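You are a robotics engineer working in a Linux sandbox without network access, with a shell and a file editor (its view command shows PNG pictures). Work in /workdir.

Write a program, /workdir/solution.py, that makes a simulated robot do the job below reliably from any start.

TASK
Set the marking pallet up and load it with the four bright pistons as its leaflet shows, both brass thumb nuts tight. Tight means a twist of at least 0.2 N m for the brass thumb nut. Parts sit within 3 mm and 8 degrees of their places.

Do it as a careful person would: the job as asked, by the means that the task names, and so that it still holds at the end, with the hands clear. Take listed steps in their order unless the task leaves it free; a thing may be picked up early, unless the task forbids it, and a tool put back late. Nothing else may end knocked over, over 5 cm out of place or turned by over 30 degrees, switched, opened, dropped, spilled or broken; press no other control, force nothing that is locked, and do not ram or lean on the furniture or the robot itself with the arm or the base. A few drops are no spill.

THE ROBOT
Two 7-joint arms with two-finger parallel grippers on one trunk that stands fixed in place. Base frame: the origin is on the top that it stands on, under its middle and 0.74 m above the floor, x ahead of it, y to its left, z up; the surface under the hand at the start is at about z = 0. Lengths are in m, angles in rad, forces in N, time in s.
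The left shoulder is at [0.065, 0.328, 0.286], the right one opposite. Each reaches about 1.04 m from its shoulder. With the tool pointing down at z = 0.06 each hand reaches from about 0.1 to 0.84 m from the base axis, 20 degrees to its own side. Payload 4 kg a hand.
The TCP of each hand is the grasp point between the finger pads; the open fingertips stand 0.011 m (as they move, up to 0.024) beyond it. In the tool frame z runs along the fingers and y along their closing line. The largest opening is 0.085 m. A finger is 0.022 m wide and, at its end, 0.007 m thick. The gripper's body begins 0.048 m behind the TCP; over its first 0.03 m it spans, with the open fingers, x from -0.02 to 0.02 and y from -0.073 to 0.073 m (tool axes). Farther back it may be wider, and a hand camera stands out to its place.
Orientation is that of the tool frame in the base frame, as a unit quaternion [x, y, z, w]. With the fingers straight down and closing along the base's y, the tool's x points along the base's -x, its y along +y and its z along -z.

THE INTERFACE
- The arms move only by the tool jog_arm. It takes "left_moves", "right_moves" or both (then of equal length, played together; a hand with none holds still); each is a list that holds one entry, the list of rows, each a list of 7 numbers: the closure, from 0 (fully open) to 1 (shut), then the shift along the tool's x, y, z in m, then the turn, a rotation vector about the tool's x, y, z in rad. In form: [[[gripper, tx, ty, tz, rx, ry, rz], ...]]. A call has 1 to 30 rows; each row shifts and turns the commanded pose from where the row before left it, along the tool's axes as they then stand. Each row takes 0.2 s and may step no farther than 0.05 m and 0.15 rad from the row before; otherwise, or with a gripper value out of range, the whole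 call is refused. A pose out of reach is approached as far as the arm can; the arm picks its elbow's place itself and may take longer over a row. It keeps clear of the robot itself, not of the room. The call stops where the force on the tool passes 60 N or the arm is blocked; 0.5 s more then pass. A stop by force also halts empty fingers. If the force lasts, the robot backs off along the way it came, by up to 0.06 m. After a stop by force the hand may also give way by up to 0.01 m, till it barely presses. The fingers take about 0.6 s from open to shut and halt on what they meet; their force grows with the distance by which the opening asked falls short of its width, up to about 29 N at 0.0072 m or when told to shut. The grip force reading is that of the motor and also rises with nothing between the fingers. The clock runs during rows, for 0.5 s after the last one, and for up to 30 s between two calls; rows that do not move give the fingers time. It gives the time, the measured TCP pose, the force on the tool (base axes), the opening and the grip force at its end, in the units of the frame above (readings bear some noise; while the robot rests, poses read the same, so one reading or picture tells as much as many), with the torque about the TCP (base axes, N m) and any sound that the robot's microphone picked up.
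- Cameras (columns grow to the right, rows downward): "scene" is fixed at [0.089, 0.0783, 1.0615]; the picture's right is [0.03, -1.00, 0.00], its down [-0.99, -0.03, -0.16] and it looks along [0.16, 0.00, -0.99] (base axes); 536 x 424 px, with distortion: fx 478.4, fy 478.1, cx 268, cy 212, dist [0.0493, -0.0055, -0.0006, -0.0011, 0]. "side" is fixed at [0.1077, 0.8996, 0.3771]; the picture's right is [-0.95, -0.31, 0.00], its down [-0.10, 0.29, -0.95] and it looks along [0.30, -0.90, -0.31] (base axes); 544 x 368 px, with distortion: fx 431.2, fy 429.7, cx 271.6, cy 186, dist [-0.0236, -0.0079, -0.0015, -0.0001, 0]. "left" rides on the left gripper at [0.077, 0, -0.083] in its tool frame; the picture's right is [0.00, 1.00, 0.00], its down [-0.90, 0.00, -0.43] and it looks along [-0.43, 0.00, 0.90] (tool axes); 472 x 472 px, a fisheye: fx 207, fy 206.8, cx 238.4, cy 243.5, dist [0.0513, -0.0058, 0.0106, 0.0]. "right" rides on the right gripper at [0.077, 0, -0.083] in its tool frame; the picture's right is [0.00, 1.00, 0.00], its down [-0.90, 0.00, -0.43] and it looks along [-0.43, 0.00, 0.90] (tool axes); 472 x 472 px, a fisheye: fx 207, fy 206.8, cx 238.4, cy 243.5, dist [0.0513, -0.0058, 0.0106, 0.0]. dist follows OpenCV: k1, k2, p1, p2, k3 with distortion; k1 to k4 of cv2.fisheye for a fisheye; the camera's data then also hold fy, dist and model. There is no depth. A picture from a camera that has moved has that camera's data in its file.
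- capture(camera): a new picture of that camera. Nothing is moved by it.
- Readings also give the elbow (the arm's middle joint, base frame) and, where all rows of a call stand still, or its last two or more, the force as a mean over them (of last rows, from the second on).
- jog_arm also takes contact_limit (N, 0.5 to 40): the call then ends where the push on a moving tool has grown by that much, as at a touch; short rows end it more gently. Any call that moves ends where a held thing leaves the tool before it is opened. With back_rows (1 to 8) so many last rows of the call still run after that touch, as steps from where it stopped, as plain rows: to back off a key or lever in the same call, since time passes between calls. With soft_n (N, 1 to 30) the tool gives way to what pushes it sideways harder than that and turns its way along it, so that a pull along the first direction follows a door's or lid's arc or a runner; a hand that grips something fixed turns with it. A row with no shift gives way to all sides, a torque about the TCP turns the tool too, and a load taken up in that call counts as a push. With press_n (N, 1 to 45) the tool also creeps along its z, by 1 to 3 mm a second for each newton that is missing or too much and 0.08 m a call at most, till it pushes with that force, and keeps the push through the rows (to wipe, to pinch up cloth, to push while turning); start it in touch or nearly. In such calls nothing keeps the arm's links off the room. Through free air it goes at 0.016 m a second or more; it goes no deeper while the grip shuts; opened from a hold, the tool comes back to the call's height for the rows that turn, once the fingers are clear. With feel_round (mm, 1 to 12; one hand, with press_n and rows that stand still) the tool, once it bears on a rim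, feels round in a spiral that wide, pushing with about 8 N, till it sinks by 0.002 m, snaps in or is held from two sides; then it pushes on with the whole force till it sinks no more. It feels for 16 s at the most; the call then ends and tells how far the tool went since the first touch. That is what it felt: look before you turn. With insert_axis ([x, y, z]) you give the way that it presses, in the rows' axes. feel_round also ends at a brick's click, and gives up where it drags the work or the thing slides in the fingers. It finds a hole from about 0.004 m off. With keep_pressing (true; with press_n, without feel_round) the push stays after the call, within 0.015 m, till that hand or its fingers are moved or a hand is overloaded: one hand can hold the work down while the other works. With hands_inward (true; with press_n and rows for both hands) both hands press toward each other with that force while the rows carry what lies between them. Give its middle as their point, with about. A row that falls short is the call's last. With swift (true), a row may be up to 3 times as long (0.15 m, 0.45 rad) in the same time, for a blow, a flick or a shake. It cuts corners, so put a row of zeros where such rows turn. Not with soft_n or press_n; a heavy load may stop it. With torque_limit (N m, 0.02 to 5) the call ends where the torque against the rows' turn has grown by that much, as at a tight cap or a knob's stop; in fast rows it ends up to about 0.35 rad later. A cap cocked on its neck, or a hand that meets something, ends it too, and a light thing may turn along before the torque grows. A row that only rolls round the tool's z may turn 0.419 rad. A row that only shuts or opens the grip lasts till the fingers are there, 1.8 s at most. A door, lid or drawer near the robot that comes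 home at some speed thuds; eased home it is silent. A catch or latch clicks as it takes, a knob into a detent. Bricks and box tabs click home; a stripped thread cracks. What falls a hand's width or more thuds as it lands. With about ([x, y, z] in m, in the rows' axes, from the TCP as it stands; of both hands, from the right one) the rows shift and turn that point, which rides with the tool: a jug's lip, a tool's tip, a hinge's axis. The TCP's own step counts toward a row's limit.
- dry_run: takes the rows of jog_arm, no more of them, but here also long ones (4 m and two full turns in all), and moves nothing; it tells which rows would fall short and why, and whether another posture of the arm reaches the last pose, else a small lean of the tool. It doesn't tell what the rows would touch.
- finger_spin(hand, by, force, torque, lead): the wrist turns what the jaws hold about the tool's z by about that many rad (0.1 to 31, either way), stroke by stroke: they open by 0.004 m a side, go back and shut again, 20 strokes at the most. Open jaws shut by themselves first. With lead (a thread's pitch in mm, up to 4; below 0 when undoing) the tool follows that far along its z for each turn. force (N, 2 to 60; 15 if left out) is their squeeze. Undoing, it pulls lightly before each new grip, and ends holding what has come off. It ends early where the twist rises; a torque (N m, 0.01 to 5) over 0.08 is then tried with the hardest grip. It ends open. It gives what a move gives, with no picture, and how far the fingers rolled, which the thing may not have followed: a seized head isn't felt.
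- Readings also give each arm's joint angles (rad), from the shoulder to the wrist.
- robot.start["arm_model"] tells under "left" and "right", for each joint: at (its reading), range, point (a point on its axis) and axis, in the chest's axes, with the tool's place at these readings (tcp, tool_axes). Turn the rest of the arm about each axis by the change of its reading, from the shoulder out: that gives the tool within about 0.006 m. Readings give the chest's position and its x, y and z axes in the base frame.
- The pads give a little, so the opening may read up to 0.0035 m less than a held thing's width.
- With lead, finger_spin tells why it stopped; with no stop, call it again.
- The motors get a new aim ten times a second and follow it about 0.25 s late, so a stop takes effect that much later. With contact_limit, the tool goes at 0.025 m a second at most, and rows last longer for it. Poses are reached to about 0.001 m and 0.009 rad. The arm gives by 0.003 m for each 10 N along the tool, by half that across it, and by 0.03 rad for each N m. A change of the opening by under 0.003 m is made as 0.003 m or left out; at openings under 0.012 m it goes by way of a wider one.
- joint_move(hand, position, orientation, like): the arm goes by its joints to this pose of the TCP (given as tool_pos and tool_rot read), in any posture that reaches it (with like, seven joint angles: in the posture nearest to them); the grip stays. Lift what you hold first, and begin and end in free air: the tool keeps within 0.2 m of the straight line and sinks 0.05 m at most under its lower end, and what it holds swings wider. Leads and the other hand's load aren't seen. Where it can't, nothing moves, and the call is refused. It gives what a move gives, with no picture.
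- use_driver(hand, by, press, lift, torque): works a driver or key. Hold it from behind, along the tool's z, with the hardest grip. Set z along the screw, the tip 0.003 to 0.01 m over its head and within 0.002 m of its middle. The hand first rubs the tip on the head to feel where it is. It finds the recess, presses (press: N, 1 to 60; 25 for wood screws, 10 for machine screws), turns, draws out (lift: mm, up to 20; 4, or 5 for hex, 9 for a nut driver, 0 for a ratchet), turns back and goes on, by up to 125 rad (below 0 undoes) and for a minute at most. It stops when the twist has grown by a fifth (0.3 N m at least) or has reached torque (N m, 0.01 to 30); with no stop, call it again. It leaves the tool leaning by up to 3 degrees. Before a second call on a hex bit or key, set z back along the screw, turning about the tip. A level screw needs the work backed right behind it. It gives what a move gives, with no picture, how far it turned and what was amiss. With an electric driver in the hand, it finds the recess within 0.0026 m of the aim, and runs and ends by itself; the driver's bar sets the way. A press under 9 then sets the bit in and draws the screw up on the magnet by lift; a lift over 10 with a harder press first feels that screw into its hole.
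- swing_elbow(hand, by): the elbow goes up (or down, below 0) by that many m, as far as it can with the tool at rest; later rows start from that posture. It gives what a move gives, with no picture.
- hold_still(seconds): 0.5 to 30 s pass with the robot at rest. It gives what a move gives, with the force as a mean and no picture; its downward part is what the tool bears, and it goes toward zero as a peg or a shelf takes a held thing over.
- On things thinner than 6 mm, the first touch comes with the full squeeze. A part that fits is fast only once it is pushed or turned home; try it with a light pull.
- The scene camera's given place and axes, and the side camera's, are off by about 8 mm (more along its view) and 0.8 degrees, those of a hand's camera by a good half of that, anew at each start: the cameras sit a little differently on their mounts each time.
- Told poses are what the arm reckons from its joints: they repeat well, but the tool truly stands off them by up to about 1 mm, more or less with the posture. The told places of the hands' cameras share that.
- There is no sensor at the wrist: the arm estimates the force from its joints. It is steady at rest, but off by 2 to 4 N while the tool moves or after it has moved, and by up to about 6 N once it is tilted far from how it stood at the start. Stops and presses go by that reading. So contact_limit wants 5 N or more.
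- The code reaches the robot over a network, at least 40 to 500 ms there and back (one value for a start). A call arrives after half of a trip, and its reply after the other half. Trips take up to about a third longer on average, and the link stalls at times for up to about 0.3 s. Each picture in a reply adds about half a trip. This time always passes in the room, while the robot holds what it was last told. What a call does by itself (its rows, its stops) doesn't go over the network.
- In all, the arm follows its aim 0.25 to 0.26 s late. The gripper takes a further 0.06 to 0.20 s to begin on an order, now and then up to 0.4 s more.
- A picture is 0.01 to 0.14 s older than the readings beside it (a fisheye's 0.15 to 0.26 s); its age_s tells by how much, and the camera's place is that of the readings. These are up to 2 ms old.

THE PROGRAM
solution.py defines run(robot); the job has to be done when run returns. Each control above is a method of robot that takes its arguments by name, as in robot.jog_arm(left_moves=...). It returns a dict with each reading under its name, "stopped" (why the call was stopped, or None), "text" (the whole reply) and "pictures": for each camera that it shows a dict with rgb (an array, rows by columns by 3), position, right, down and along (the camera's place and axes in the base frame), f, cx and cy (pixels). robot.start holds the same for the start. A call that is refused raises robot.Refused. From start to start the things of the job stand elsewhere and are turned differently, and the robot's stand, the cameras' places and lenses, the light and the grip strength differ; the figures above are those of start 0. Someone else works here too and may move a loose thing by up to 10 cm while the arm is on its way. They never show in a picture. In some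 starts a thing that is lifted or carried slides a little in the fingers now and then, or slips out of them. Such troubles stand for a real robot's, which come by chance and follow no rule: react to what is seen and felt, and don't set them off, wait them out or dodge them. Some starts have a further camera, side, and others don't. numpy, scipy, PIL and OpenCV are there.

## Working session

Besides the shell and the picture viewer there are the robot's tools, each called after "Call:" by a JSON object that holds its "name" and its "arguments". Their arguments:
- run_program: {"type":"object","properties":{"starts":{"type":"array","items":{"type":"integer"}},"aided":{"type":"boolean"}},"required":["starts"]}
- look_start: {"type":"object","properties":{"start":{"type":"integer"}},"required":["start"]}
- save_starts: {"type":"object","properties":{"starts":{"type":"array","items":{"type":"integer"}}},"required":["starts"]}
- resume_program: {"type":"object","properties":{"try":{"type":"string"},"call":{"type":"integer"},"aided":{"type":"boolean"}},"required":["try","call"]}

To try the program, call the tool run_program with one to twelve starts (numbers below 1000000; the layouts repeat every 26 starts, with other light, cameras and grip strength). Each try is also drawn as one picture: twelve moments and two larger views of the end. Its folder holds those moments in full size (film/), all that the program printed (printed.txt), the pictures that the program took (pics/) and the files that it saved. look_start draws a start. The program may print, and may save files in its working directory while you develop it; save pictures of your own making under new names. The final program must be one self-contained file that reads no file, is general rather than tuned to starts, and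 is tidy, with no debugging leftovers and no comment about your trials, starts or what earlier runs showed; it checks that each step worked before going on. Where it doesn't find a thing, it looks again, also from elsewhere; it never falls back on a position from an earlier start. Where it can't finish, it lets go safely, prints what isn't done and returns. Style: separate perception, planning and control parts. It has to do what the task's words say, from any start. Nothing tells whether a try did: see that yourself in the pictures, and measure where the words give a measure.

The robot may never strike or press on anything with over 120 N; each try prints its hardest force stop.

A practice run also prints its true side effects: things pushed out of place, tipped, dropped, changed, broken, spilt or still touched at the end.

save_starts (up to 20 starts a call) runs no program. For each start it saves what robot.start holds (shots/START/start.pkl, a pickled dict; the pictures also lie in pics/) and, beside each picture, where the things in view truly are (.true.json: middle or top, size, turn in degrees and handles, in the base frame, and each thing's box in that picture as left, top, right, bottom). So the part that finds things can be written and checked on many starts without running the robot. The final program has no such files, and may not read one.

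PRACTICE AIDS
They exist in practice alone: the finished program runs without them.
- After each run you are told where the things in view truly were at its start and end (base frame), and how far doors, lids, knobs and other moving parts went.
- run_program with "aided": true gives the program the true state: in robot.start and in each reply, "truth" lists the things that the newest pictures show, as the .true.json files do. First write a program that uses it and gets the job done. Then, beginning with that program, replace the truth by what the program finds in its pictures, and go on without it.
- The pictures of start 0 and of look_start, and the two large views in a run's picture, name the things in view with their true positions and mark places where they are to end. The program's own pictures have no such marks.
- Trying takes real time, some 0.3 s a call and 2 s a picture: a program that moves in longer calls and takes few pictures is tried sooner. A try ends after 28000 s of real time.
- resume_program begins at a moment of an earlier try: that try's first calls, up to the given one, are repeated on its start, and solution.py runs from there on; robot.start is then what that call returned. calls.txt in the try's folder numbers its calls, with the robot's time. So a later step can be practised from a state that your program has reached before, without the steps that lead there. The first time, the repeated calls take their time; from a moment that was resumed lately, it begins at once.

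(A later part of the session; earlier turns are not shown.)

```bash
cd /workdir && cat src/30_parts.py src/40_camera.py src/45_fit.py
```

```text
# ======================================================================================
# Models of the parts (sizes in mm; a part's origin is the middle of the face it seats on)
# ======================================================================================


class Mark:
    """A circle on a face; the named colour layer is higher inside it (sign 1) or outside (-1)."""

    def __init__(self, diameter, centre, layer="shade", sign=1, normal=Z, spacing=2.0):
        self.layer, self.sign, self.normal = layer, sign, np.asarray(normal, float)
        self.points, self.tangents = circle(
            diameter * MM / 2, np.array(centre) * MM, self.normal, spacing * MM)


class Model:
    """A thing as the cameras see it: (colour, solid) pairs, the most striking first, and marks.

    It is spotted by its first colour, unless another is named. Its bulk takes up room but has
    edges too faint to be looked for.
    """

    def __init__(self, paints, marks=(), spacing=1.5, bulk=Solid(), colour=None):
        self.paints, self.marks, self.spacing = paints, list(marks), spacing * MM
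        self.colour, self.blob = colour or paints[0][0], paints[0][1]
        painted = joined(solid for _, solid in paints)
        self.solid, self.creases = bulk + painted, painted.creases(self.spacing)
        self.hull = self.solid.hull().reshape(-1, 3)
        self.middle = self.blob.centre[0]
        self.radius = norm(self.hull - self.middle).max()
        self.blob_radius = norm(self.blob.hull() - self.middle).max()


@dataclass(eq=False)
class Kind:
    """A kind of part: how it looks and lies, where it is gripped and where it belongs."""

    name: str
    model: Model
    symmetry: int    # how many turns about its z look alike; 0 for any
    width: float     # between the fingers, which close along its y unless it is round there
    face: tuple      # where the fingers hold it: length along its x (0 if round), lowest and highest z
    goals: list      # its places, in the pallet's axes
    entry: float     # how far above its place it meets what takes it
    leans: tuple = ()
    falls: tuple = (90, 180)
    push: float = 8.0

    @property
    def is_round(self):
        return self.face[0] == 0

    def width_in(self, hold):
        """What lies between the fingers when it sits like this in the tool's axes."""
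        return self.width if self.is_round or abs(hold[1, 1]) > 0.7 else self.face[0] * MM

    def twin(self, frame, near, any_turn=False):
        """A pose turned about its own axis, as far as that makes no difference, to be near another."""
        yaw = yaw_of(inverse(frame) @ near)
        if self.symmetry and not any_turn:
            yaw -= wrap(yaw, 2 * np.pi / self.symmetry)
        return frame @ flat_pose(0, 0, 0, yaw)

    def mismatch(self, a, b, any_turn=False):
        """Distance and angle between two poses of this kind, but for its symmetry."""
        middle = pose(self.model.middle)
        return gap(self.twin(a, b, any_turn) @ middle, b @ middle)


PALLET_TOP, KIT_TOP = 0.018, 0.020
SEATS = {"blue": [(-40, -40), (40, 40)], "red": [(40, -40), (-40, 40)]}
PIN_HOLES = [(x, y) for y in (-82, 82) for x in (-40, 40)]
STUDS = [(-88, 0), (88, 0)]
SOCKET = (86, -84)
STUD_HEIGHT, TAB_HEIGHT, CROWN_HEIGHT, SLEEVE_HEIGHT, MASK_HEIGHT = 72, 6, 52, 52.5, 3
TAB_HOLE = (0, -42, TAB_HEIGHT - 0.2)
THREAD_PITCH, THREAD_DEPTH, TIGHT = 1.25, 0.007, 0.2


def places(points, height):
    """Upright poses on the pallet, each with its -y toward the pallet's nearer long side."""
    return [flat_pose(x * MM, y * MM, height * MM, np.pi if y > 0 else 0.0) for x, y in points]


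def pallet_model():
    marks = [Mark(6.4, (x, y, 0)) for x, y in PIN_HOLES]
    for colour, hole in (("blue", 14.4), ("red", 11.4)):
        for x, y in SEATS[colour]:
            marks += [Mark(37.6, (x, y, 0.4), colour, spacing=3), Mark(hole, (x, y, 0), spacing=3),
                      Mark(24.1, (x, y, 0.4), colour, -1, spacing=3)]
    x, y = SOCKET
    return Model([("grey", block((-106, 106), (-100.2, 100.2), (-0.1, 0))),
                  ("shade", block((x - 15.3, x + 15.3), (y - 6.35, y + 6.35), (0, 11.7))),
                  (None, joined(rod(7.8, (0, STUD_HEIGHT - 1.3), x, y) for x, y in STUDS))], marks, 4,
                 bulk=block((-106, 106), (-100.2, 100.2), (-18, -0.1)))


def spigot(colour, disc, height, step, blade, width, stub):
    body = (rod(disc, (0, height - 0.2)) + rod(step, (height - 0.2, height + 4.8))
            + block((-blade / 2, blade / 2), (-width / 2, width / 2), (height + 4.8, height + 17.9))
            + block((-8.75, 8.75), (-50.8, -15), (0, TAB_HEIGHT - 0.2)))
    model = Model([(colour, body), (None, rod(stub, (-10, 0)))], [Mark(6.4, TAB_HOLE, None)])
    return Kind(colour + " spigot", model, 1, (width + 0.3) * MM, (blade, height + 6.8, height + 17),
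                places(SEATS[colour], 0), 0.010, leans=(13, 24, 35), falls=(60, 100, 160, 180))


def piston(name, colour, diameter, height):
    scale = diameter / 52
    marks = [Mark(27.5 * scale, (0, 0, height), None)]
    marks += [Mark(14 * scale, (0, side * 24 * scale, 19.5 * scale), normal=side * Y) for side in (-1, 1)]
    model = Model([("grey", rod(diameter - 0.55, (height - 0.1, height))),
                   (None, rod(diameter - 0.55, (0, height - 0.1)))], marks)
    return Kind(name + " piston", model, 2, diameter * MM, (0, height - 17, height - 1),
                places(SEATS[colour], CROWN_HEIGHT - height), 0.018)


def mask_plate():
    holes = [(44, SEATS["blue"]), (36, SEATS["red"]), (9, STUDS)]
    marks = [Mark(size, (x, y, MASK_HEIGHT), "slate", -1, spacing=3) for size, spots in holes for x, y in spots]
    model = Model([("yellow", block((-20, 20), (-5.8, 5.8), (MASK_HEIGHT, 25))),
                   ("slate", block((-102, 102), (-72, 72), (0, MASK_HEIGHT)))], marks, 3)
    return Kind("mask plate", model, 2, 0.012, (40, 7, 24), places([(0, 0)], SLEEVE_HEIGHT),
                (STUD_HEIGHT - SLEEVE_HEIGHT) * MM, leans=(8, 18), falls=())


PALLET = pallet_model()
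KIT = Model([("paper", block((-98, 98), (-145, 145), (-20, 0)))], spacing=8)
LEAFLET_SLOPE = pose(matrix=turn(Y, math.radians(32)))
LEAFLET = Model([("paper", block((0, 3), (-210, 210), (0, 312)).moved(LEAFLET_SLOPE))], spacing=10)
LEAFLET_STAND = block((0, 160), (-213, 213), (0, 312)).moved(LEAFLET_SLOPE)

BLUE_SPIGOT = spigot("blue", 52.9, 6, 44.3, 30, 14.5, 14)
RED_SPIGOT = spigot("red", 44.7, 13, 37.4, 24.7, 12.1, 11)
PIN = Kind("index pin", Model([("yellow", rod(13.7, (0.2, 15.8))),
                               (None, rod(5.6, (-15, 0.2)) + rod(3, (-16, -15)))], spacing=1.0),
           0, 0.014, (0, 4, 15.5), places(PIN_HOLES, TAB_HEIGHT), 0.016, falls=(70, 90, 180))
WIDE_PISTON = piston("wide", "blue", 52, 46)
NARROW_PISTON = piston("narrow", "red", 44, 39)
KEY = Kind("key", Model([("green", block((-11.7, 11.7), (-3, 3), (0, 39.5)))]),
           2, 0.006, (23.4, 22, 37), places([SOCKET], 0), 0.012)
SLEEVE = Kind("spacer sleeve",
              Model([("shade", rod(17.6, (0, SLEEVE_HEIGHT)))], [Mark(8.9, (0, 0, SLEEVE_HEIGHT))], colour="dark"),
              0, 0.0174, (0, 33, 52), places(STUDS, 0), STUD_HEIGHT * MM, falls=(90,))
MASK = mask_plate()
NUT = Kind("thumb nut", Model([("yellow", rod(26.4, (6.3, 17))), (None, rod(14, (0, 6.3)))], [Mark(8, (0, 0, 17))]),
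           0, 0.0264, (0, 7, 16.5), places(STUDS, SLEEVE_HEIGHT + MASK_HEIGHT),
           (STUD_HEIGHT - SLEEVE_HEIGHT - MASK_HEIGHT) * MM, falls=(45, 90, 180))
SPIGOTS, PISTONS = (BLUE_SPIGOT, RED_SPIGOT), (WIDE_PISTON, NARROW_PISTON)
STEPS = (BLUE_SPIGOT, RED_SPIGOT, PIN, WIDE_PISTON, NARROW_PISTON, KEY, SLEEVE, MASK, NUT)
# ======================================================================================
# Perception: cameras and colours
# ======================================================================================


LAYERS = ("red", "blue", "yellow", "green", "grey", "shade", "slate", "dark", "wood", "paper")
EDGE_NOISE, KEPT = 0.5, 10


def ramp(value, low, high):
    return np.clip((value - low) / (high - low), 0, 1)


@functools.lru_cache(maxsize=None)
def image_circle(shape, centre):
    rows, columns = np.indices(shape)
    return (np.hypot(columns - centre[0], rows - centre[1]) <= min(shape) / 2 + 3).astype(np.float32)


class View:
    """One picture with its camera's place and lens; what is worked out from it is kept only for a while."""

    def __init__(self, picture, blockers):
        self.blockers, self.trust = blockers, 0.2
        self.bytes = np.array(picture["rgb"], np.uint8)
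        left, _, right = np.linalg.svd(
            np.array([picture["right"], picture["down"], picture["along"]], float).T)
        self.told = pose(picture["position"], left @ right)
        self.frame = self.told
        self.focal = np.array([picture["f"], picture.get("fy", picture["f"])], float)
        self.centre = np.array([picture["cx"], picture["cy"]], float)
        self.dist = np.zeros(5)
        self.dist[:len(picture.get("dist", []))] = picture.get("dist", [])
        self.fisheye = picture.get("model") == "fisheye"
        shape = self.bytes.shape[:2]
        self.valid = image_circle(shape, tuple(self.centre)) if self.fisheye else np.ones(shape, np.float32)

    @property
    def eye(self):
        return self.frame[:3, 3]

    def lens(self, local):
        """Pixels of points that are given in the camera's axes."""
        x, y, z = np.moveaxis(local, -1, 0)
        k = self.dist
        if self.fisheye:
            radius = np.hypot(x, y) + 1e-12
            angle = np.arctan2(radius, z)
            t = angle * angle
            scale = angle * (1 + t * (k[0] + t * (k[1] + t * (k[2] + t * k[3])))) / radius
            a, b = x * scale, y * scale
        else:
            z = np.maximum(z, 1e-3)
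            x, y = np.clip(x / z, -1.5, 1.5), np.clip(y / z, -1.5, 1.5)
            t = x * x + y * y
            scale = 1 + t * (k[0] + t * (k[1] + t * k[4]))
            a = x * scale + 2 * k[2] * x * y + k[3] * (t + 2 * x * x)
            b = y * scale + k[2] * (t + 2 * y * y) + 2 * k[3] * x * y
        return np.stack([a, b], axis=-1) * self.focal + self.centre

    def project(self, points):
        return self.lens((np.asarray(points, float) - self.eye) @ self.frame[:3, :3])

    def rays(self, pixels):
        seen = (np.asarray(pixels, float) - self.centre) / self.focal
        guess = seen.copy()
        for _ in range(12):
            if self.fisheye:
                angle = norm(guess)[..., None]
                local = np.concatenate([unit(guess) * np.sin(angle), np.cos(angle)], axis=-1)
            else:
                local = unit(np.concatenate([guess, np.ones_like(guess[..., :1])], axis=-1))
            guess = guess + 0.7 * (seen - (self.lens(local) - self.centre) / self.focal)
        return local @ self.frame[:3, :3].T

    def on_level(self, pixels, height):
        """Where the rays of these pixels meet a level plane."""
        rays = self.rays(pixels)
        return self.eye + rays * ((height - self.eye[2]) / np.minimum(rays[..., 2:], -1e-3))

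    def pixel_size(self, point):
        return norm(np.asarray(point) - self.eye) / self.focal[0]

    @staticmethod
    def sample(image, pixels, method=cv2.INTER_LINEAR):
        pixels = np.asarray(pixels, np.float32)
        flat = pixels.reshape(-1, 2)
        width = min(len(flat), 4096)
        if not width:
            return np.zeros(pixels.shape[:-1] + image.shape[2:], image.dtype)
        padded = np.resize(flat, (-(-len(flat) // width), width, 2))
        values = cv2.remap(image, padded, None, method, borderMode=cv2.BORDER_CONSTANT)
        values = values.reshape((-1,) + image.shape[2:])[:len(flat)]
        return values.reshape(pixels.shape[:-1] + image.shape[2:])

    def sees(self, points):
        return self.sample(self.valid, self.project(points)) > 0.99

    def covered_by(self, solid):
        """Which pixels show a solid, with a small rim."""
        rows, columns = np.mgrid[1.5:self.valid.shape[0]:4, 1.5:self.valid.shape[1]:4]
        hit = solid.entry(self.eye, self.eye + self.rays(np.stack([columns, rows], axis=-1))) < 2
        hit = cv2.resize(hit.astype(np.float32), self.valid.shape[::-1])
        return (cv2.dilate(hit, np.ones((5, 5))) > 0.1).astype(np.float32)

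    @functools.lru_cache(maxsize=KEPT)
    def unblocked(self):
        """Which pixels show the room and not the robot."""
        return self.valid * (1 - self.covered_by(self.blockers.grown(3 * MM)))

    def layer(self, name):
        return self.layers()[name]

    @functools.lru_cache(maxsize=KEPT)
    def layers(self):
        """How much each pixel looks like each colour; shade and slate only count as differences."""
        rgb = self.bytes.astype(np.float32)
        red, green, blue = np.moveaxis(np.log(cv2.GaussianBlur(rgb, (0, 0), 0.6) + 4), -1, 0)
        warm, gold, light = red - green, green - blue, np.maximum(np.maximum(red, green), blue)
        grey = ramp(np.abs(warm + gold), 0.34, 0.16) * ramp(np.abs(warm), 0.22, 0.1)
        wood = ramp(warm, 0.06, 0.11) * ramp(warm, 0.4, 0.3) * ramp(gold, 0.08, 0.14) * ramp(gold, 0.5, 0.4)
        lit = (wood > 0.9) & (self.valid > 0)
        light -= np.percentile(light[lit], 75) if lit.any() else light.mean()
        return {
            "rgb": rgb,
            "red": ramp(warm, 0.35, 0.75) * ramp(gold - warm, 0.1, -0.1),
            "blue": ramp(-warm - gold, 0.3, 0.7) * ramp(gold, -0.05, -0.2),
            "yellow": ramp(gold, 0.45, 0.85) * ramp(gold - warm, 0.1, 0.3) * ramp(warm, -0.2, -0.05),
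            "green": ramp(np.minimum(-warm, gold), 0.12, 0.32),
            "grey": grey * ramp(light, -0.75, -0.45),
            "shade": -1.2 * light,
            "slate": 0.6 * grey - light,
            "dark": grey * ramp(light, -0.2, -0.5),
            "wood": wood * ramp(light, -0.75, -0.5),
            "paper": ramp(warm, 0.13, 0.08) * ramp(np.abs(gold), 0.3, 0.22) * ramp(light, -0.1, 0.15),
        }
CREASE, ANY_EDGE = -2, -1


@dataclass
class Edges:
    """Edges of a model as found in one picture."""

    points: np.ndarray
    slopes: np.ndarray
    offsets: np.ndarray
    found: np.ndarray
    weights: np.ndarray

    def jacobian(self, anchor):
        """Pixels that each edge moves per shift along and turn about the anchor's axes."""
        lever = np.cross(self.points - anchor[:3, 3], self.slopes)
        return np.hstack([self.slopes @ anchor[:3, :3], lever @ anchor[:3, :3]])

    def hits(self):
        return self.found * np.exp(-0.5 * (self.offsets / 0.9) ** 2)

    def support(self):
        return np.sum(self.hits() * self.weights) / (self.weights.sum() + 1)


def visible_edges(view, model, frame, blockers):
    """The model's edge points in sight, their normals, and which colour layer falls across each."""
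    eye = apply(inverse(frame), view.eye)
    points, tangents = (np.concatenate(p) for p in zip(model.creases, model.solid.flanks(eye, model.spacing)))
    normals = unit(np.cross(tangents, points - eye))
    probe = 1.5 * normals * (norm(points - eye) / view.focal[0])[:, None]
    layers = np.full(len(points), CREASE)
    for colour, solid in model.paints[::-1]:
        if colour:
            on_it = np.abs(solid.distance(points)) < 0.05 * MM
            behind, ahead = (np.isfinite(solid.entry(eye, points + s * probe)) for s in (-1, 1))
            outline = on_it & (behind != ahead)
            normals[outline & ahead] *= -1
            layers[outline] = LAYERS.index(colour)
    for mark in model.marks:
        facing = unit(eye - mark.points) @ mark.normal > 0.3
        outward = np.cross(mark.tangents, mark.normal)[facing] * mark.sign
        across = unit(np.cross(mark.tangents, mark.points - eye))[facing]
        across *= np.sign(np.sum(across * outward, axis=1))[:, None]
        points, normals = np.vstack([points, mark.points[facing]]), np.vstack([normals, across])
        layers = np.append(layers, np.full(len(across), LAYERS.index(mark.layer) if mark.layer else ANY_EDGE))
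    free = model.solid.grown(-0.02 * MM).entry(eye, points) > 1
    points, normals, layers = apply(frame, points[free]), normals[free] @ frame[:3, :3].T, layers[free]
    size = view.pixel_size(points)[:, None]
    free = view.sees(points)
    for side in (-1.5, 1.5):
        free &= blockers.entry(view.eye, points + side * size * normals) > 1
    return points[free], normals[free], layers[free]


def find_edges(view, model, frame, blockers, reach):
    """Searches across each of the model's edges, as far as reach pixels, for the real one.

    An edge with the wrong colour behind it counts less but still counts, for gloss and shade hide colours.
    """
    points, normals, layers = visible_edges(view, model, frame, blockers)
    if not len(points):
        return Edges(points, normals, *np.zeros((3, 0)))
    pixels = view.project(points)
    along = unit(view.project(points + 1e-5 * np.cross(normals, unit(points - view.eye))) - pixels)
    across = along[:, ::-1] * [1, -1]
    scale = np.sum((view.project(points + 1e-5 * normals) - pixels) * across, axis=1) / 1e-5
    across *= np.sign(scale)[:, None]
    steps = np.arange(-math.ceil(reach * 3) - 4, math.ceil(reach * 3) + 5) / 3
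    track = pixels[:, None] + steps[:, None] * across[:, None]
    colour = sum(view.sample(view.layer("rgb"), track + s * along[:, None], cv2.INTER_CUBIC) for s in (-0.7, 0.7))
    contrast = norm(colour[:, 5:-1] - colour[:, 1:-5]) / 2
    gate = np.full(contrast.shape, 1.0)
    for index in set(layers[layers >= 0]):
        level = view.sample(view.layer(LAYERS[index]), track[layers == index])
        gate[layers == index] = np.clip((level[:, :-6] - level[:, 6:]) / 0.25, 0.3, 1)
    steps = steps[3:-3]
    left, peak, right = contrast[:, :-2], contrast[:, 1:-1], contrast[:, 2:]
    strength = np.where((peak >= left) & (peak > right), peak * gate[:, 1:-1], 0)
    best = np.argmax(np.sqrt(strength) * np.exp(-0.5 * (steps[1:-1] / reach) ** 2), axis=1)
    left, peak, right, strength, gate = (v[np.arange(len(best)), best]
                                         for v in (left, peak, right, strength, gate[:, 1:-1]))
    offsets = steps[best + 1] + np.clip((left - right) / (left - 2 * peak + right - 1e-6), -1, 1) / 6
    found = ramp(strength, 5, 17) * (0.65 + 0.35 * gate)
    return Edges(points, normals * np.abs(scale)[:, None], offsets, found, np.where(layers == CREASE, 0.35, 1))


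def robust_step(jacobian, offsets, weights, spread, pull, scale):
    """The step that best explains the offsets, against a prior that pulls it back to -pull."""
    step = np.zeros(len(spread))
    for width in (2 * scale, scale, scale, scale):
        share = weights / (1 + ((offsets - jacobian @ step) / width) ** 2) ** 2 / EDGE_NOISE ** 2
        information = (jacobian.T * share) @ jacobian + np.diag(spread ** -2.0)
        step = np.linalg.solve(information, jacobian.T @ (share * offsets) - pull / spread ** 2)
    return step


def twist(step):
    return pose(step[:3], rotation(step[3:]))


@dataclass
class Fit:
    """A pose found from edges; for each picture, the share that agree and how many were in sight."""

    frame: np.ndarray
    supports: list
    counts: list

    @property
    def support(self):
        return np.dot(self.supports, self.counts) / (sum(self.counts) + 1e-9)


def fit_edges(model, frame, sights, spread, reaches=(3, 2, 1.5, 1.5), axes=None):
    """Moves a model till its edges lie on those of some pictures, given with what blocks them.

    spread is the prior's standard deviation (mm and degrees) along and about the given axes; each
    round searches as many pixels as its reach, and with no round the pose is only judged.
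    """
    spread = np.concatenate([np.array(spread[:3]) * MM, np.radians(spread[3:])]) + 1e-7
    anchor = pose(apply(frame, model.middle), np.eye(3) if axes is None else axes)
    total = np.zeros(6)
    edges = [] if reaches else [find_edges(view, model, frame, blockers, 1.5) for view, blockers in sights]
    for reach in reaches:
        edges = [find_edges(view, model, frame, blockers, reach) for view, blockers in sights]
        weights = np.concatenate([e.found * e.weights for e in edges])
        step = robust_step(np.vstack([e.jacobian(anchor) for e in edges]),
                           np.concatenate([e.offsets for e in edges]), weights, spread, total, reach / 2)
        frame = anchor @ twist(step) @ inverse(anchor) @ frame
        for e in edges:
            e.offsets -= e.jacobian(anchor) @ step
        anchor[:3, 3] = apply(frame, model.middle)
        total += step
    return Fit(frame, [e.support() for e in edges], [e.weights.sum() for e in edges])
```

```bash
cd /workdir && cat src/47_calibrate.py src/50_layout.py src/55_detect.py src/56_ground.py
```

```text
def calibrate(sights, pallet):
    """Finds how a hand's camera truly sits on its mount, and the pallet's pose with it."""
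    spread = np.array([0.03, 0.03, 0.02 * MM, 0.001, 0.001, 0.1] + [0.005] * 3 + [0.015] * 3)
    mount, total = np.eye(4), np.zeros(12)
    for reach in (14, 10, 7, 4, 3, 2, 1.5, 1.5):
        edges = [find_edges(view, PALLET, pallet, blockers, reach) for view, blockers in sights]
        rows = [np.hstack([e.jacobian(pallet), -e.jacobian(view.frame)])
                for e, (view, _) in zip(edges, sights)]
        step = robust_step(np.vstack(rows), np.concatenate([e.offsets for e in edges]),
                           np.concatenate([e.found * e.weights for e in edges]), spread, total, reach / 2)
        pallet, mount, total = pallet @ twist(step[:6]), mount @ twist(step[6:]), total + step
        for view, _ in sights:
            view.frame = view.told @ mount
    return mount, Fit(pallet, [e.support() for e in edges], [e.weights.sum() for e in edges])
# ======================================================================================
# Perception: the bench, the pallet, the kit board and the leaflets
# ======================================================================================

CELL = 0.005
GRID_X, GRID_Y = np.arange(-0.25, 0.95, CELL), np.arange(-0.9, 1.3, CELL)


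def plan_of(views, layer, height):
    """A colour layer as seen from above at one height, and how well each cell was seen."""
    cells = np.stack(np.broadcast_arrays(GRID_X[:, None], GRID_Y, height), axis=-1)
    total, weight = np.zeros((2,) + cells.shape[:2], np.float32)
    for view in views:
        pixels = view.project(cells)
        drop = unit(view.eye - cells)[..., 2]
        share = view.sample(view.unblocked(), pixels) * ramp(drop, 0.1, 0.6) * view.trust
        share *= (2 * MM / np.maximum(view.pixel_size(cells), MM)) ** 2
        total += share * view.sample(view.layer(layer), pixels)
        weight += share
    return total / (weight + 1e-6), weight > 0.03


def stamp(probes, yaws):
    """How well a pattern of (plan, points, weight) probes matches at each cell, and at which yaw."""
    best = np.full((len(GRID_X), len(GRID_Y)), -np.inf, np.float32)
    best_yaw, rim = np.zeros_like(best), 64
    padded = [np.pad(plan * np.float32(weight / len(points)), rim) for plan, points, weight in probes]
    for yaw in yaws:
        score = np.zeros_like(best)
        for plan, (_, points, _) in zip(padded, probes):
            for i, j in np.round(points @ turn(Z, yaw)[:2, :2].T / CELL).astype(int) + rim:
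                score += plan[i:i + score.shape[0], j:j + score.shape[1]]
        best_yaw[score > best] = yaw
        best = np.maximum(best, score)
    return best, best_yaw


def peak_of(score, yaws, height):
    i, j = np.unravel_index(np.argmax(score), score.shape)
    return score[i, j], flat_pose(GRID_X[i], GRID_Y[j], height, float(yaws[i, j]))


def signed_plan(views, layer, height):
    """1 where the colour is, -1 where it is not, and 0 where nothing was seen."""
    plan, seen = plan_of(views, layer, height)
    return (2 * plan - 1) * seen


def rectangle(half_x, half_y, spacing):
    corners = np.array([(half_x, half_y), (-half_x, half_y), (-half_x, -half_y), (half_x, -half_y)])
    return np.vstack([line(a, b, spacing)[0] for a, b in zip(corners, np.roll(corners, 1, axis=0))])


def levelled(frame):
    """A pose of the pallet, laid flat on the bench."""
    return flat_pose(*frame[:2, 3], PALLET_TOP, yaw_of(frame))


def find_pallet(view):
    """Looks for the pallet's coloured rings and its outline in one picture."""
    probes = [(signed_plan([view], "grey", PALLET_TOP), rectangle(0.095, 0.09, 0.06), 0.25),
              (signed_plan([view], "grey", PALLET_TOP), rectangle(0.118, 0.112, 0.06), -0.15)]
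    for colour, seats in SEATS.items():
        rings = [circle(0.0155, np.array([x, y, 0]) * MM, Z, 1)[0][::2, :2] for x, y in seats]
        probes.append((plan_of([view], colour, PALLET_TOP)[0], np.vstack(rings), 0.5))
    _, frame = peak_of(*stamp(probes, np.radians(np.arange(0, 180, 4))), PALLET_TOP)
    return fit_pallet([(view, view.blockers)], frame)


def fit_pallet(sights, frame):
    """Fits the pallet both ways round; only its socket tells them apart."""
    twins = [frame, frame @ flat_pose(0, 0, 0, np.pi)]
    fits = [fit_edges(PALLET, twin, sights, (10, 10, 8, 1, 1, 5), (6, 4, 3, 2, 1.5)) for twin in twins]
    socket = Model(PALLET.paints[1:2])
    return max(fits, key=lambda fit: fit.support + 0.3 * fit_edges(
        socket, fit.frame, sights, (1, 1, 0, 0, 0, 0), (2,)).support)


def find_kit(views, pallet):
    plan = signed_plan(views, "paper", KIT_TOP)
    cells = np.stack(np.broadcast_arrays(GRID_X[:, None], GRID_Y, 0.01), axis=-1)
    plan[PALLET.solid[:1].moved(pallet).distance(cells) < 0.005] = -1
    probes = [(plan, rectangle(0.088, 0.135, 0.04), 0.4), (plan, rectangle(0.04, 0.08, 0.06), 0.2),
              (plan, rectangle(0.108, 0.155, 0.04), -0.4)]
    score, frame = peak_of(*stamp(probes, np.radians(np.arange(0, 180, 3))), KIT_TOP)
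    sights = [(view, view.blockers) for view in views if view.trust == 1]
    if score < 0.45:
        return None
    return fit_edges(KIT, frame, sights, (8, 8, 0, 0, 0, 3), (5, 3, 2)).frame if sights else frame


def find_leaflets(views):
    """The leaflets stand at the bench's far side, leaning back, and face the robot."""
    probes = []
    for up in (0.012, 0.08, 0.15, 0.22, 0.29):
        x, _, z = apply(LEAFLET_SLOPE, up * Z)
        plan = signed_plan(views, "paper", z)
        probes += [(plan, np.array([(x, -0.2), (x, 0.2)]), 0.05), (plan, np.array([(x, -0.222), (x, 0.222)]), -0.05)]
    across = np.linspace(-0.2, 0.2, 9)
    for up, weight in ((0.008, 0.2), (-0.012, -0.2), (0.304, 0.05), (0.325, -0.05)):
        x, _, z = apply(LEAFLET_SLOPE, up * Z)
        probes.append((signed_plan(views, "paper", z), np.stack(np.broadcast_arrays(x, across), -1), weight))
    score, yaws = stamp(probes, np.radians(np.arange(-24, 25, 2)))
    score[GRID_X < 0.35] = 0
    sights, leaflets = [(view, view.blockers) for view in views if view.trust == 1], []
    while len(leaflets) < 2:
        match, frame = peak_of(score, yaws, 0.0)
        if match < 0.42:
            break
        if sights:
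            frame = fit_edges(LEAFLET, frame, sights, (8, 8, 0, 0, 0, 2), (5, 3, 2)).frame
        leaflets.append(frame)
        score[:, np.abs(GRID_Y - frame[1, 3]) < 0.42] = 0
    return leaflets


def find_bench_end(views, beyond):
    """The y of the bench's left end: the longest line past a given y where the wood gives out."""
    wood, seen = plan_of(views, "wood", 0.0)
    step = (wood[:, :-4] - wood[:, 4:]) * (seen[:, :-4] & seen[:, 4:])
    score = ndimage.uniform_filter1d(step.sum(axis=0), 3) * (GRID_Y[2:-2] > beyond)
    return GRID_Y[2:-2][np.argmax(score)] if score.max() * CELL > 0.1 else None
# ======================================================================================
# Perception: the loose parts
# ======================================================================================

STEADY, LEANING = (6, 6, 0.6, 0.7, 0.7, 10), (6, 6, 6, 9, 9, 9)
DOUBTFUL, LIKELY, SURE, CERTAIN = 0.35, 0.5, 0.65, 0.8
STAMP, SLACK, FALLEN = 30, 7, 0.7


@dataclass(eq=False)
class Part:
    """A part as last seen; since is the first picture that can show it lying like this."""

    kind: Kind
    frame: np.ndarray
    spread: tuple
    score: float = 0.0
    since: int = 0
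    grain: float = 1.0
    goal: np.ndarray = None
    edges: float = 0.0

    @property
    def middle(self):
        return apply(self.frame, self.kind.model.middle)

    @property
    def fallen(self):
        return tilt_of(self.frame) > FALLEN

    @property
    def trusted(self):
        """A fallen part has so many ways to match that it counts only when seen from near."""
        return (self.goal is not None or self.score > SURE and self.grain < 1.2 * MM
                or self.score > CERTAIN and not self.fallen)

    @property
    def solid(self):
        return self.kind.model.solid.moved(self.frame)


def resting_turns(kind, tilts):
    """The ways in which a kind can lie at the given tilts, as far as its outline tells them apart."""
    yaws = np.radians(np.arange(0, 360, 15))
    rolls = [0.0] if kind.is_round else np.radians(np.arange(0, 360 / kind.symmetry, 45))
    turns = []
    for tilt in tilts:
        if tilt % 180:
            turns += [turn(Z, yaws) @ turn(X, math.radians(tilt)) @ turn(Z, roll) for roll in rolls]
        else:
            own = yaws[:1] if kind.is_round else yaws[:len(yaws) // kind.symmetry]
            turns.append(turn(Z, own) @ turn(X, math.radians(tilt)))
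    return np.concatenate(turns)


def resting_poses(kind, tilts, view, ray, level):
    """Poses in which a kind rests on the given level with its coloured middle on a ray."""
    turns = resting_turns(kind, tilts)
    heights = level - (turns[:, 2] @ kind.model.hull.T).min(axis=1)
    in_hole = (turns[:, 2, 2] > 0.999) & (heights > level + MM) & (level > 0)
    turns = np.concatenate([turns, turns[in_hole]])
    heights = np.concatenate([heights, np.full(in_hole.sum(), level)])
    middles = turns @ kind.model.middle
    points = view.eye + ray * ((heights + middles[:, 2] - view.eye[2]) / ray[2])[:, None]
    return pose(points - middles, turns)


def match_outlines(view, model, frames, blockers, lookalikes):
    """Slides the outline of each pose over the model's colour; gives scores and shifted poses."""
    middles = apply(frames, [model.middle])[:, 0]
    along, reach = unit(middles[0] - view.eye), np.median(norm(middles - view.eye))
    across = swing(-Z, along)[:, :2].T
    cell = model.blob_radius / (STAMP / 2 - 3.5)
    steps = (np.arange(STAMP + 2 * SLACK) - (STAMP - 1) / 2 - SLACK) * cell
    cells = view.eye + reach * along + steps[:, None, None] * across[1] + steps[:, None] * across[0]
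    known = view.sees(cells) & (blockers.entry(view.eye, cells) > 1)
    known &= np.isinf(lookalikes.entry(view.eye, cells))
    member = view.sample(view.layer(model.colour), view.project(cells)) * known
    rays = apply(frames, model.blob.hull().reshape(-1, 3)) - view.eye
    corners = (rays @ across.T) * (reach / cell / (rays @ along))[..., None] + (STAMP - 1) / 2
    stamps = np.zeros((len(frames), 2, STAMP, STAMP), np.uint8)
    for (inside, band), pieces in zip(stamps, np.round(corners * 16).astype(np.int32).reshape(len(frames), -1, 32, 2)):
        for points in pieces:
            middle = points.mean(axis=0)
            points = points - 7 * unit(points - middle)
            cv2.fillConvexPoly(inside, cv2.convexHull(points.astype(np.int32)), 1, cv2.LINE_8, 4)
        band[:] = cv2.dilate(inside, np.ones((5, 5), np.uint8)) - inside
    stamps = stamps.reshape(-1, STAMP * STAMP).astype(np.float32)
    windows = np.lib.stride_tricks.sliding_window_view(np.float32([member, known]), (STAMP, STAMP), (1, 2))
    coloured, seen = np.moveaxis((stamps @ windows.reshape(-1, STAMP * STAMP).T).reshape(len(stamps), 2, -1), 1, 0)
    share = coloured / np.maximum(seen, 0.75 * stamps.sum(axis=1)[:, None] + 1)
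    scores = share[0::2] - share[1::2]
    rows, columns = np.divmod(scores.argmax(axis=1), 2 * SLACK + 1)
    rays = along * reach + cell * np.stack([columns - SLACK, rows - SLACK], axis=-1) @ across
    found = view.eye + rays * ((middles[:, 2] - view.eye[2]) / rays[:, 2])[:, None]
    return scores.max(axis=1), shifted(frames, found - middles)


def best_outlines(kind, scores, frames, count):
    """The best matching poses that differ from each other."""
    chosen = []
    for i in np.argsort(-scores)[:60]:
        if len(chosen) == count or scores[i] < max(0.35, scores.max() - 0.2):
            break
        turns = [kind.mismatch(frames[i], other, kind.is_round)[1] for _, other in chosen]
        heights = [abs(frames[i, 2, 3] - other[2, 3]) for _, other in chosen]
        if all(angle > 0.35 or height > 8 * MM for angle, height in zip(turns, heights)):
            chosen.append((scores[i], frames[i]))
    return chosen


def crown_share(kind, frame, view, blockers):
    """How much of a piston's crown, round its bowl, is evenly light."""
    points = apply(frame, circle(0.38 * kind.width, kind.model.middle, Z, 4 * MM)[0])
    clear = view.sees(points) & (blockers.entry(view.eye, points) > 1)
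    return (view.sample(view.layer("grey"), view.project(points[clear])).sum() + 1) / (clear.sum() + 1)


def bore_angle(kind, frame, sights):
    """The turn about a piston's axis that lays its pin bore on the darkest spot of its side."""
    mark = kind.model.marks[-1]
    centre = mark.points.mean(axis=0)
    rim = (mark.points - centre)[np.abs(mark.points - centre)[:, 2] < 4 * MM]
    inside, beside = centre + np.vstack([0.6 * rim, 0.25 * rim]), centre + rim * [1.45, 1, 1]
    angles = np.radians(np.arange(0, 360, 2.0))
    turned_frames = frame @ pose(matrix=turn(Z, angles))
    evidence = np.zeros(len(angles))
    for view, blockers in sights:
        points = [apply(turned_frames, p) for p in (inside, beside)]
        dark, light = (view.sample(view.layer("shade"), view.project(p)).mean(axis=1) for p in points)
        middles = points[0].mean(axis=1)
        facing = np.sum(unit(view.eye - middles) * turned_frames[:, :3, 1], axis=1)
        clear = (view.sees(points[1]) & (blockers.entry(view.eye, points[1]) > 1)).all(axis=1)
        size = np.clip(facing * 5 * MM / view.pixel_size(middles) - 0.5, 0, 3)
        evidence += clear * size * (np.minimum(dark - light, 1.2) - 0.25)
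    evidence = ndimage.gaussian_filter1d(evidence.reshape(2, -1).sum(axis=0), 1.5, mode="wrap")
    return wrap(angles[np.argmax(evidence)], np.pi), evidence.max()
class Ground:
    """Where the bench has been seen bare, and where something unknown stands on it."""

    PITCH, LEVELS = 0.01, np.array([0.004, 0.025, 0.05, 0.08])

    def __init__(self):
        x, y = np.arange(-0.04, 0.75, self.PITCH), np.arange(-0.6, 1.15, self.PITCH)
        self.cells = np.stack(np.meshgrid(x, y, self.LEVELS, indexing="ij"), axis=-1)
        self.spots = self.cells[:, :, 0] * [1, 1, 0]
        self.bare = np.zeros(self.cells.shape[:3], bool)
        self.filled = np.zeros(self.cells.shape[:3], int)
        self.searched = np.zeros(self.cells.shape[:2], bool)

    def note(self, view, known):
        """Wood frees all that lies before it; anything else that isn't known may fill it."""
        explained = view.covered_by(known.grown(4 * MM))
        wood = cv2.blur(view.layer("wood"), (3, 3))
        pixels = view.project(self.cells)
        usable = (view.sample(view.unblocked(), pixels) > 0.99) & (view.pixel_size(self.cells) < 2.6 * MM)
        usable &= unit(view.eye - self.cells)[..., 2] > 0.35
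        self.bare |= usable & (view.sample(wood, pixels) > 0.5)
        self.filled += usable & (view.sample(np.maximum(wood, explained), pixels) < 0.2)
        near = usable[..., 1] & (view.pixel_size(self.spots) < 1.9 * MM)
        near[near] = known.entry(view.eye, self.cells[..., 1, :][near]) > 0.9
        self.searched |= near

    def clutter(self, bench_end, known):
        """Upright blocks round the things that were seen but are none of the known ones."""
        solid = (self.filled > 0) & ~self.bare
        foot = solid[..., 0] & (self.spots[..., 1] < bench_end - 0.03) & (self.spots[..., 0] > 0.02)
        foot[foot] = known.distance(self.cells[..., 0, :][foot]) > 0.02
        foot = ndimage.binary_opening(foot, np.ones((2, 2)))
        heights = np.append(0, self.LEVELS + 0.02)[np.cumprod(solid, axis=-1).sum(axis=-1)] * foot
        blocks = []
        for i, j in np.unique(np.argwhere(foot) // 4, axis=0) * 4:
            tile = np.s_[i:i + 4, j:j + 4]
            points = self.spots[tile][foot[tile]]
            low, high = points.min(axis=0) - self.PITCH / 2, points.max(axis=0) + self.PITCH / 2
            high[2] = np.percentile(heights[tile][foot[tile]], 75)
            blocks.append(piece((low + high) / 2, (high - low) / 2))
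        return joined(blocks)

    def bare_spots(self):
        return self.spots[ndimage.binary_erosion(self.bare[..., 0], iterations=3)]

    def next_search(self, wanted, near):
        """The middle of the best patch that is wanted and not yet searched; it then counts as searched."""
        unseen = ndimage.gaussian_filter((wanted & ~self.searched).astype(float), 0.06 / self.PITCH)
        if unseen.max() < 0.05:
            return None
        worth = unseen * np.exp(-norm(self.spots - near) / 0.15) * (unseen >= 0.05)
        spot = self.spots[np.unravel_index(np.argmax(worth), worth.shape)]
        self.searched |= norm(self.spots - spot) < 0.08
        return spot
```

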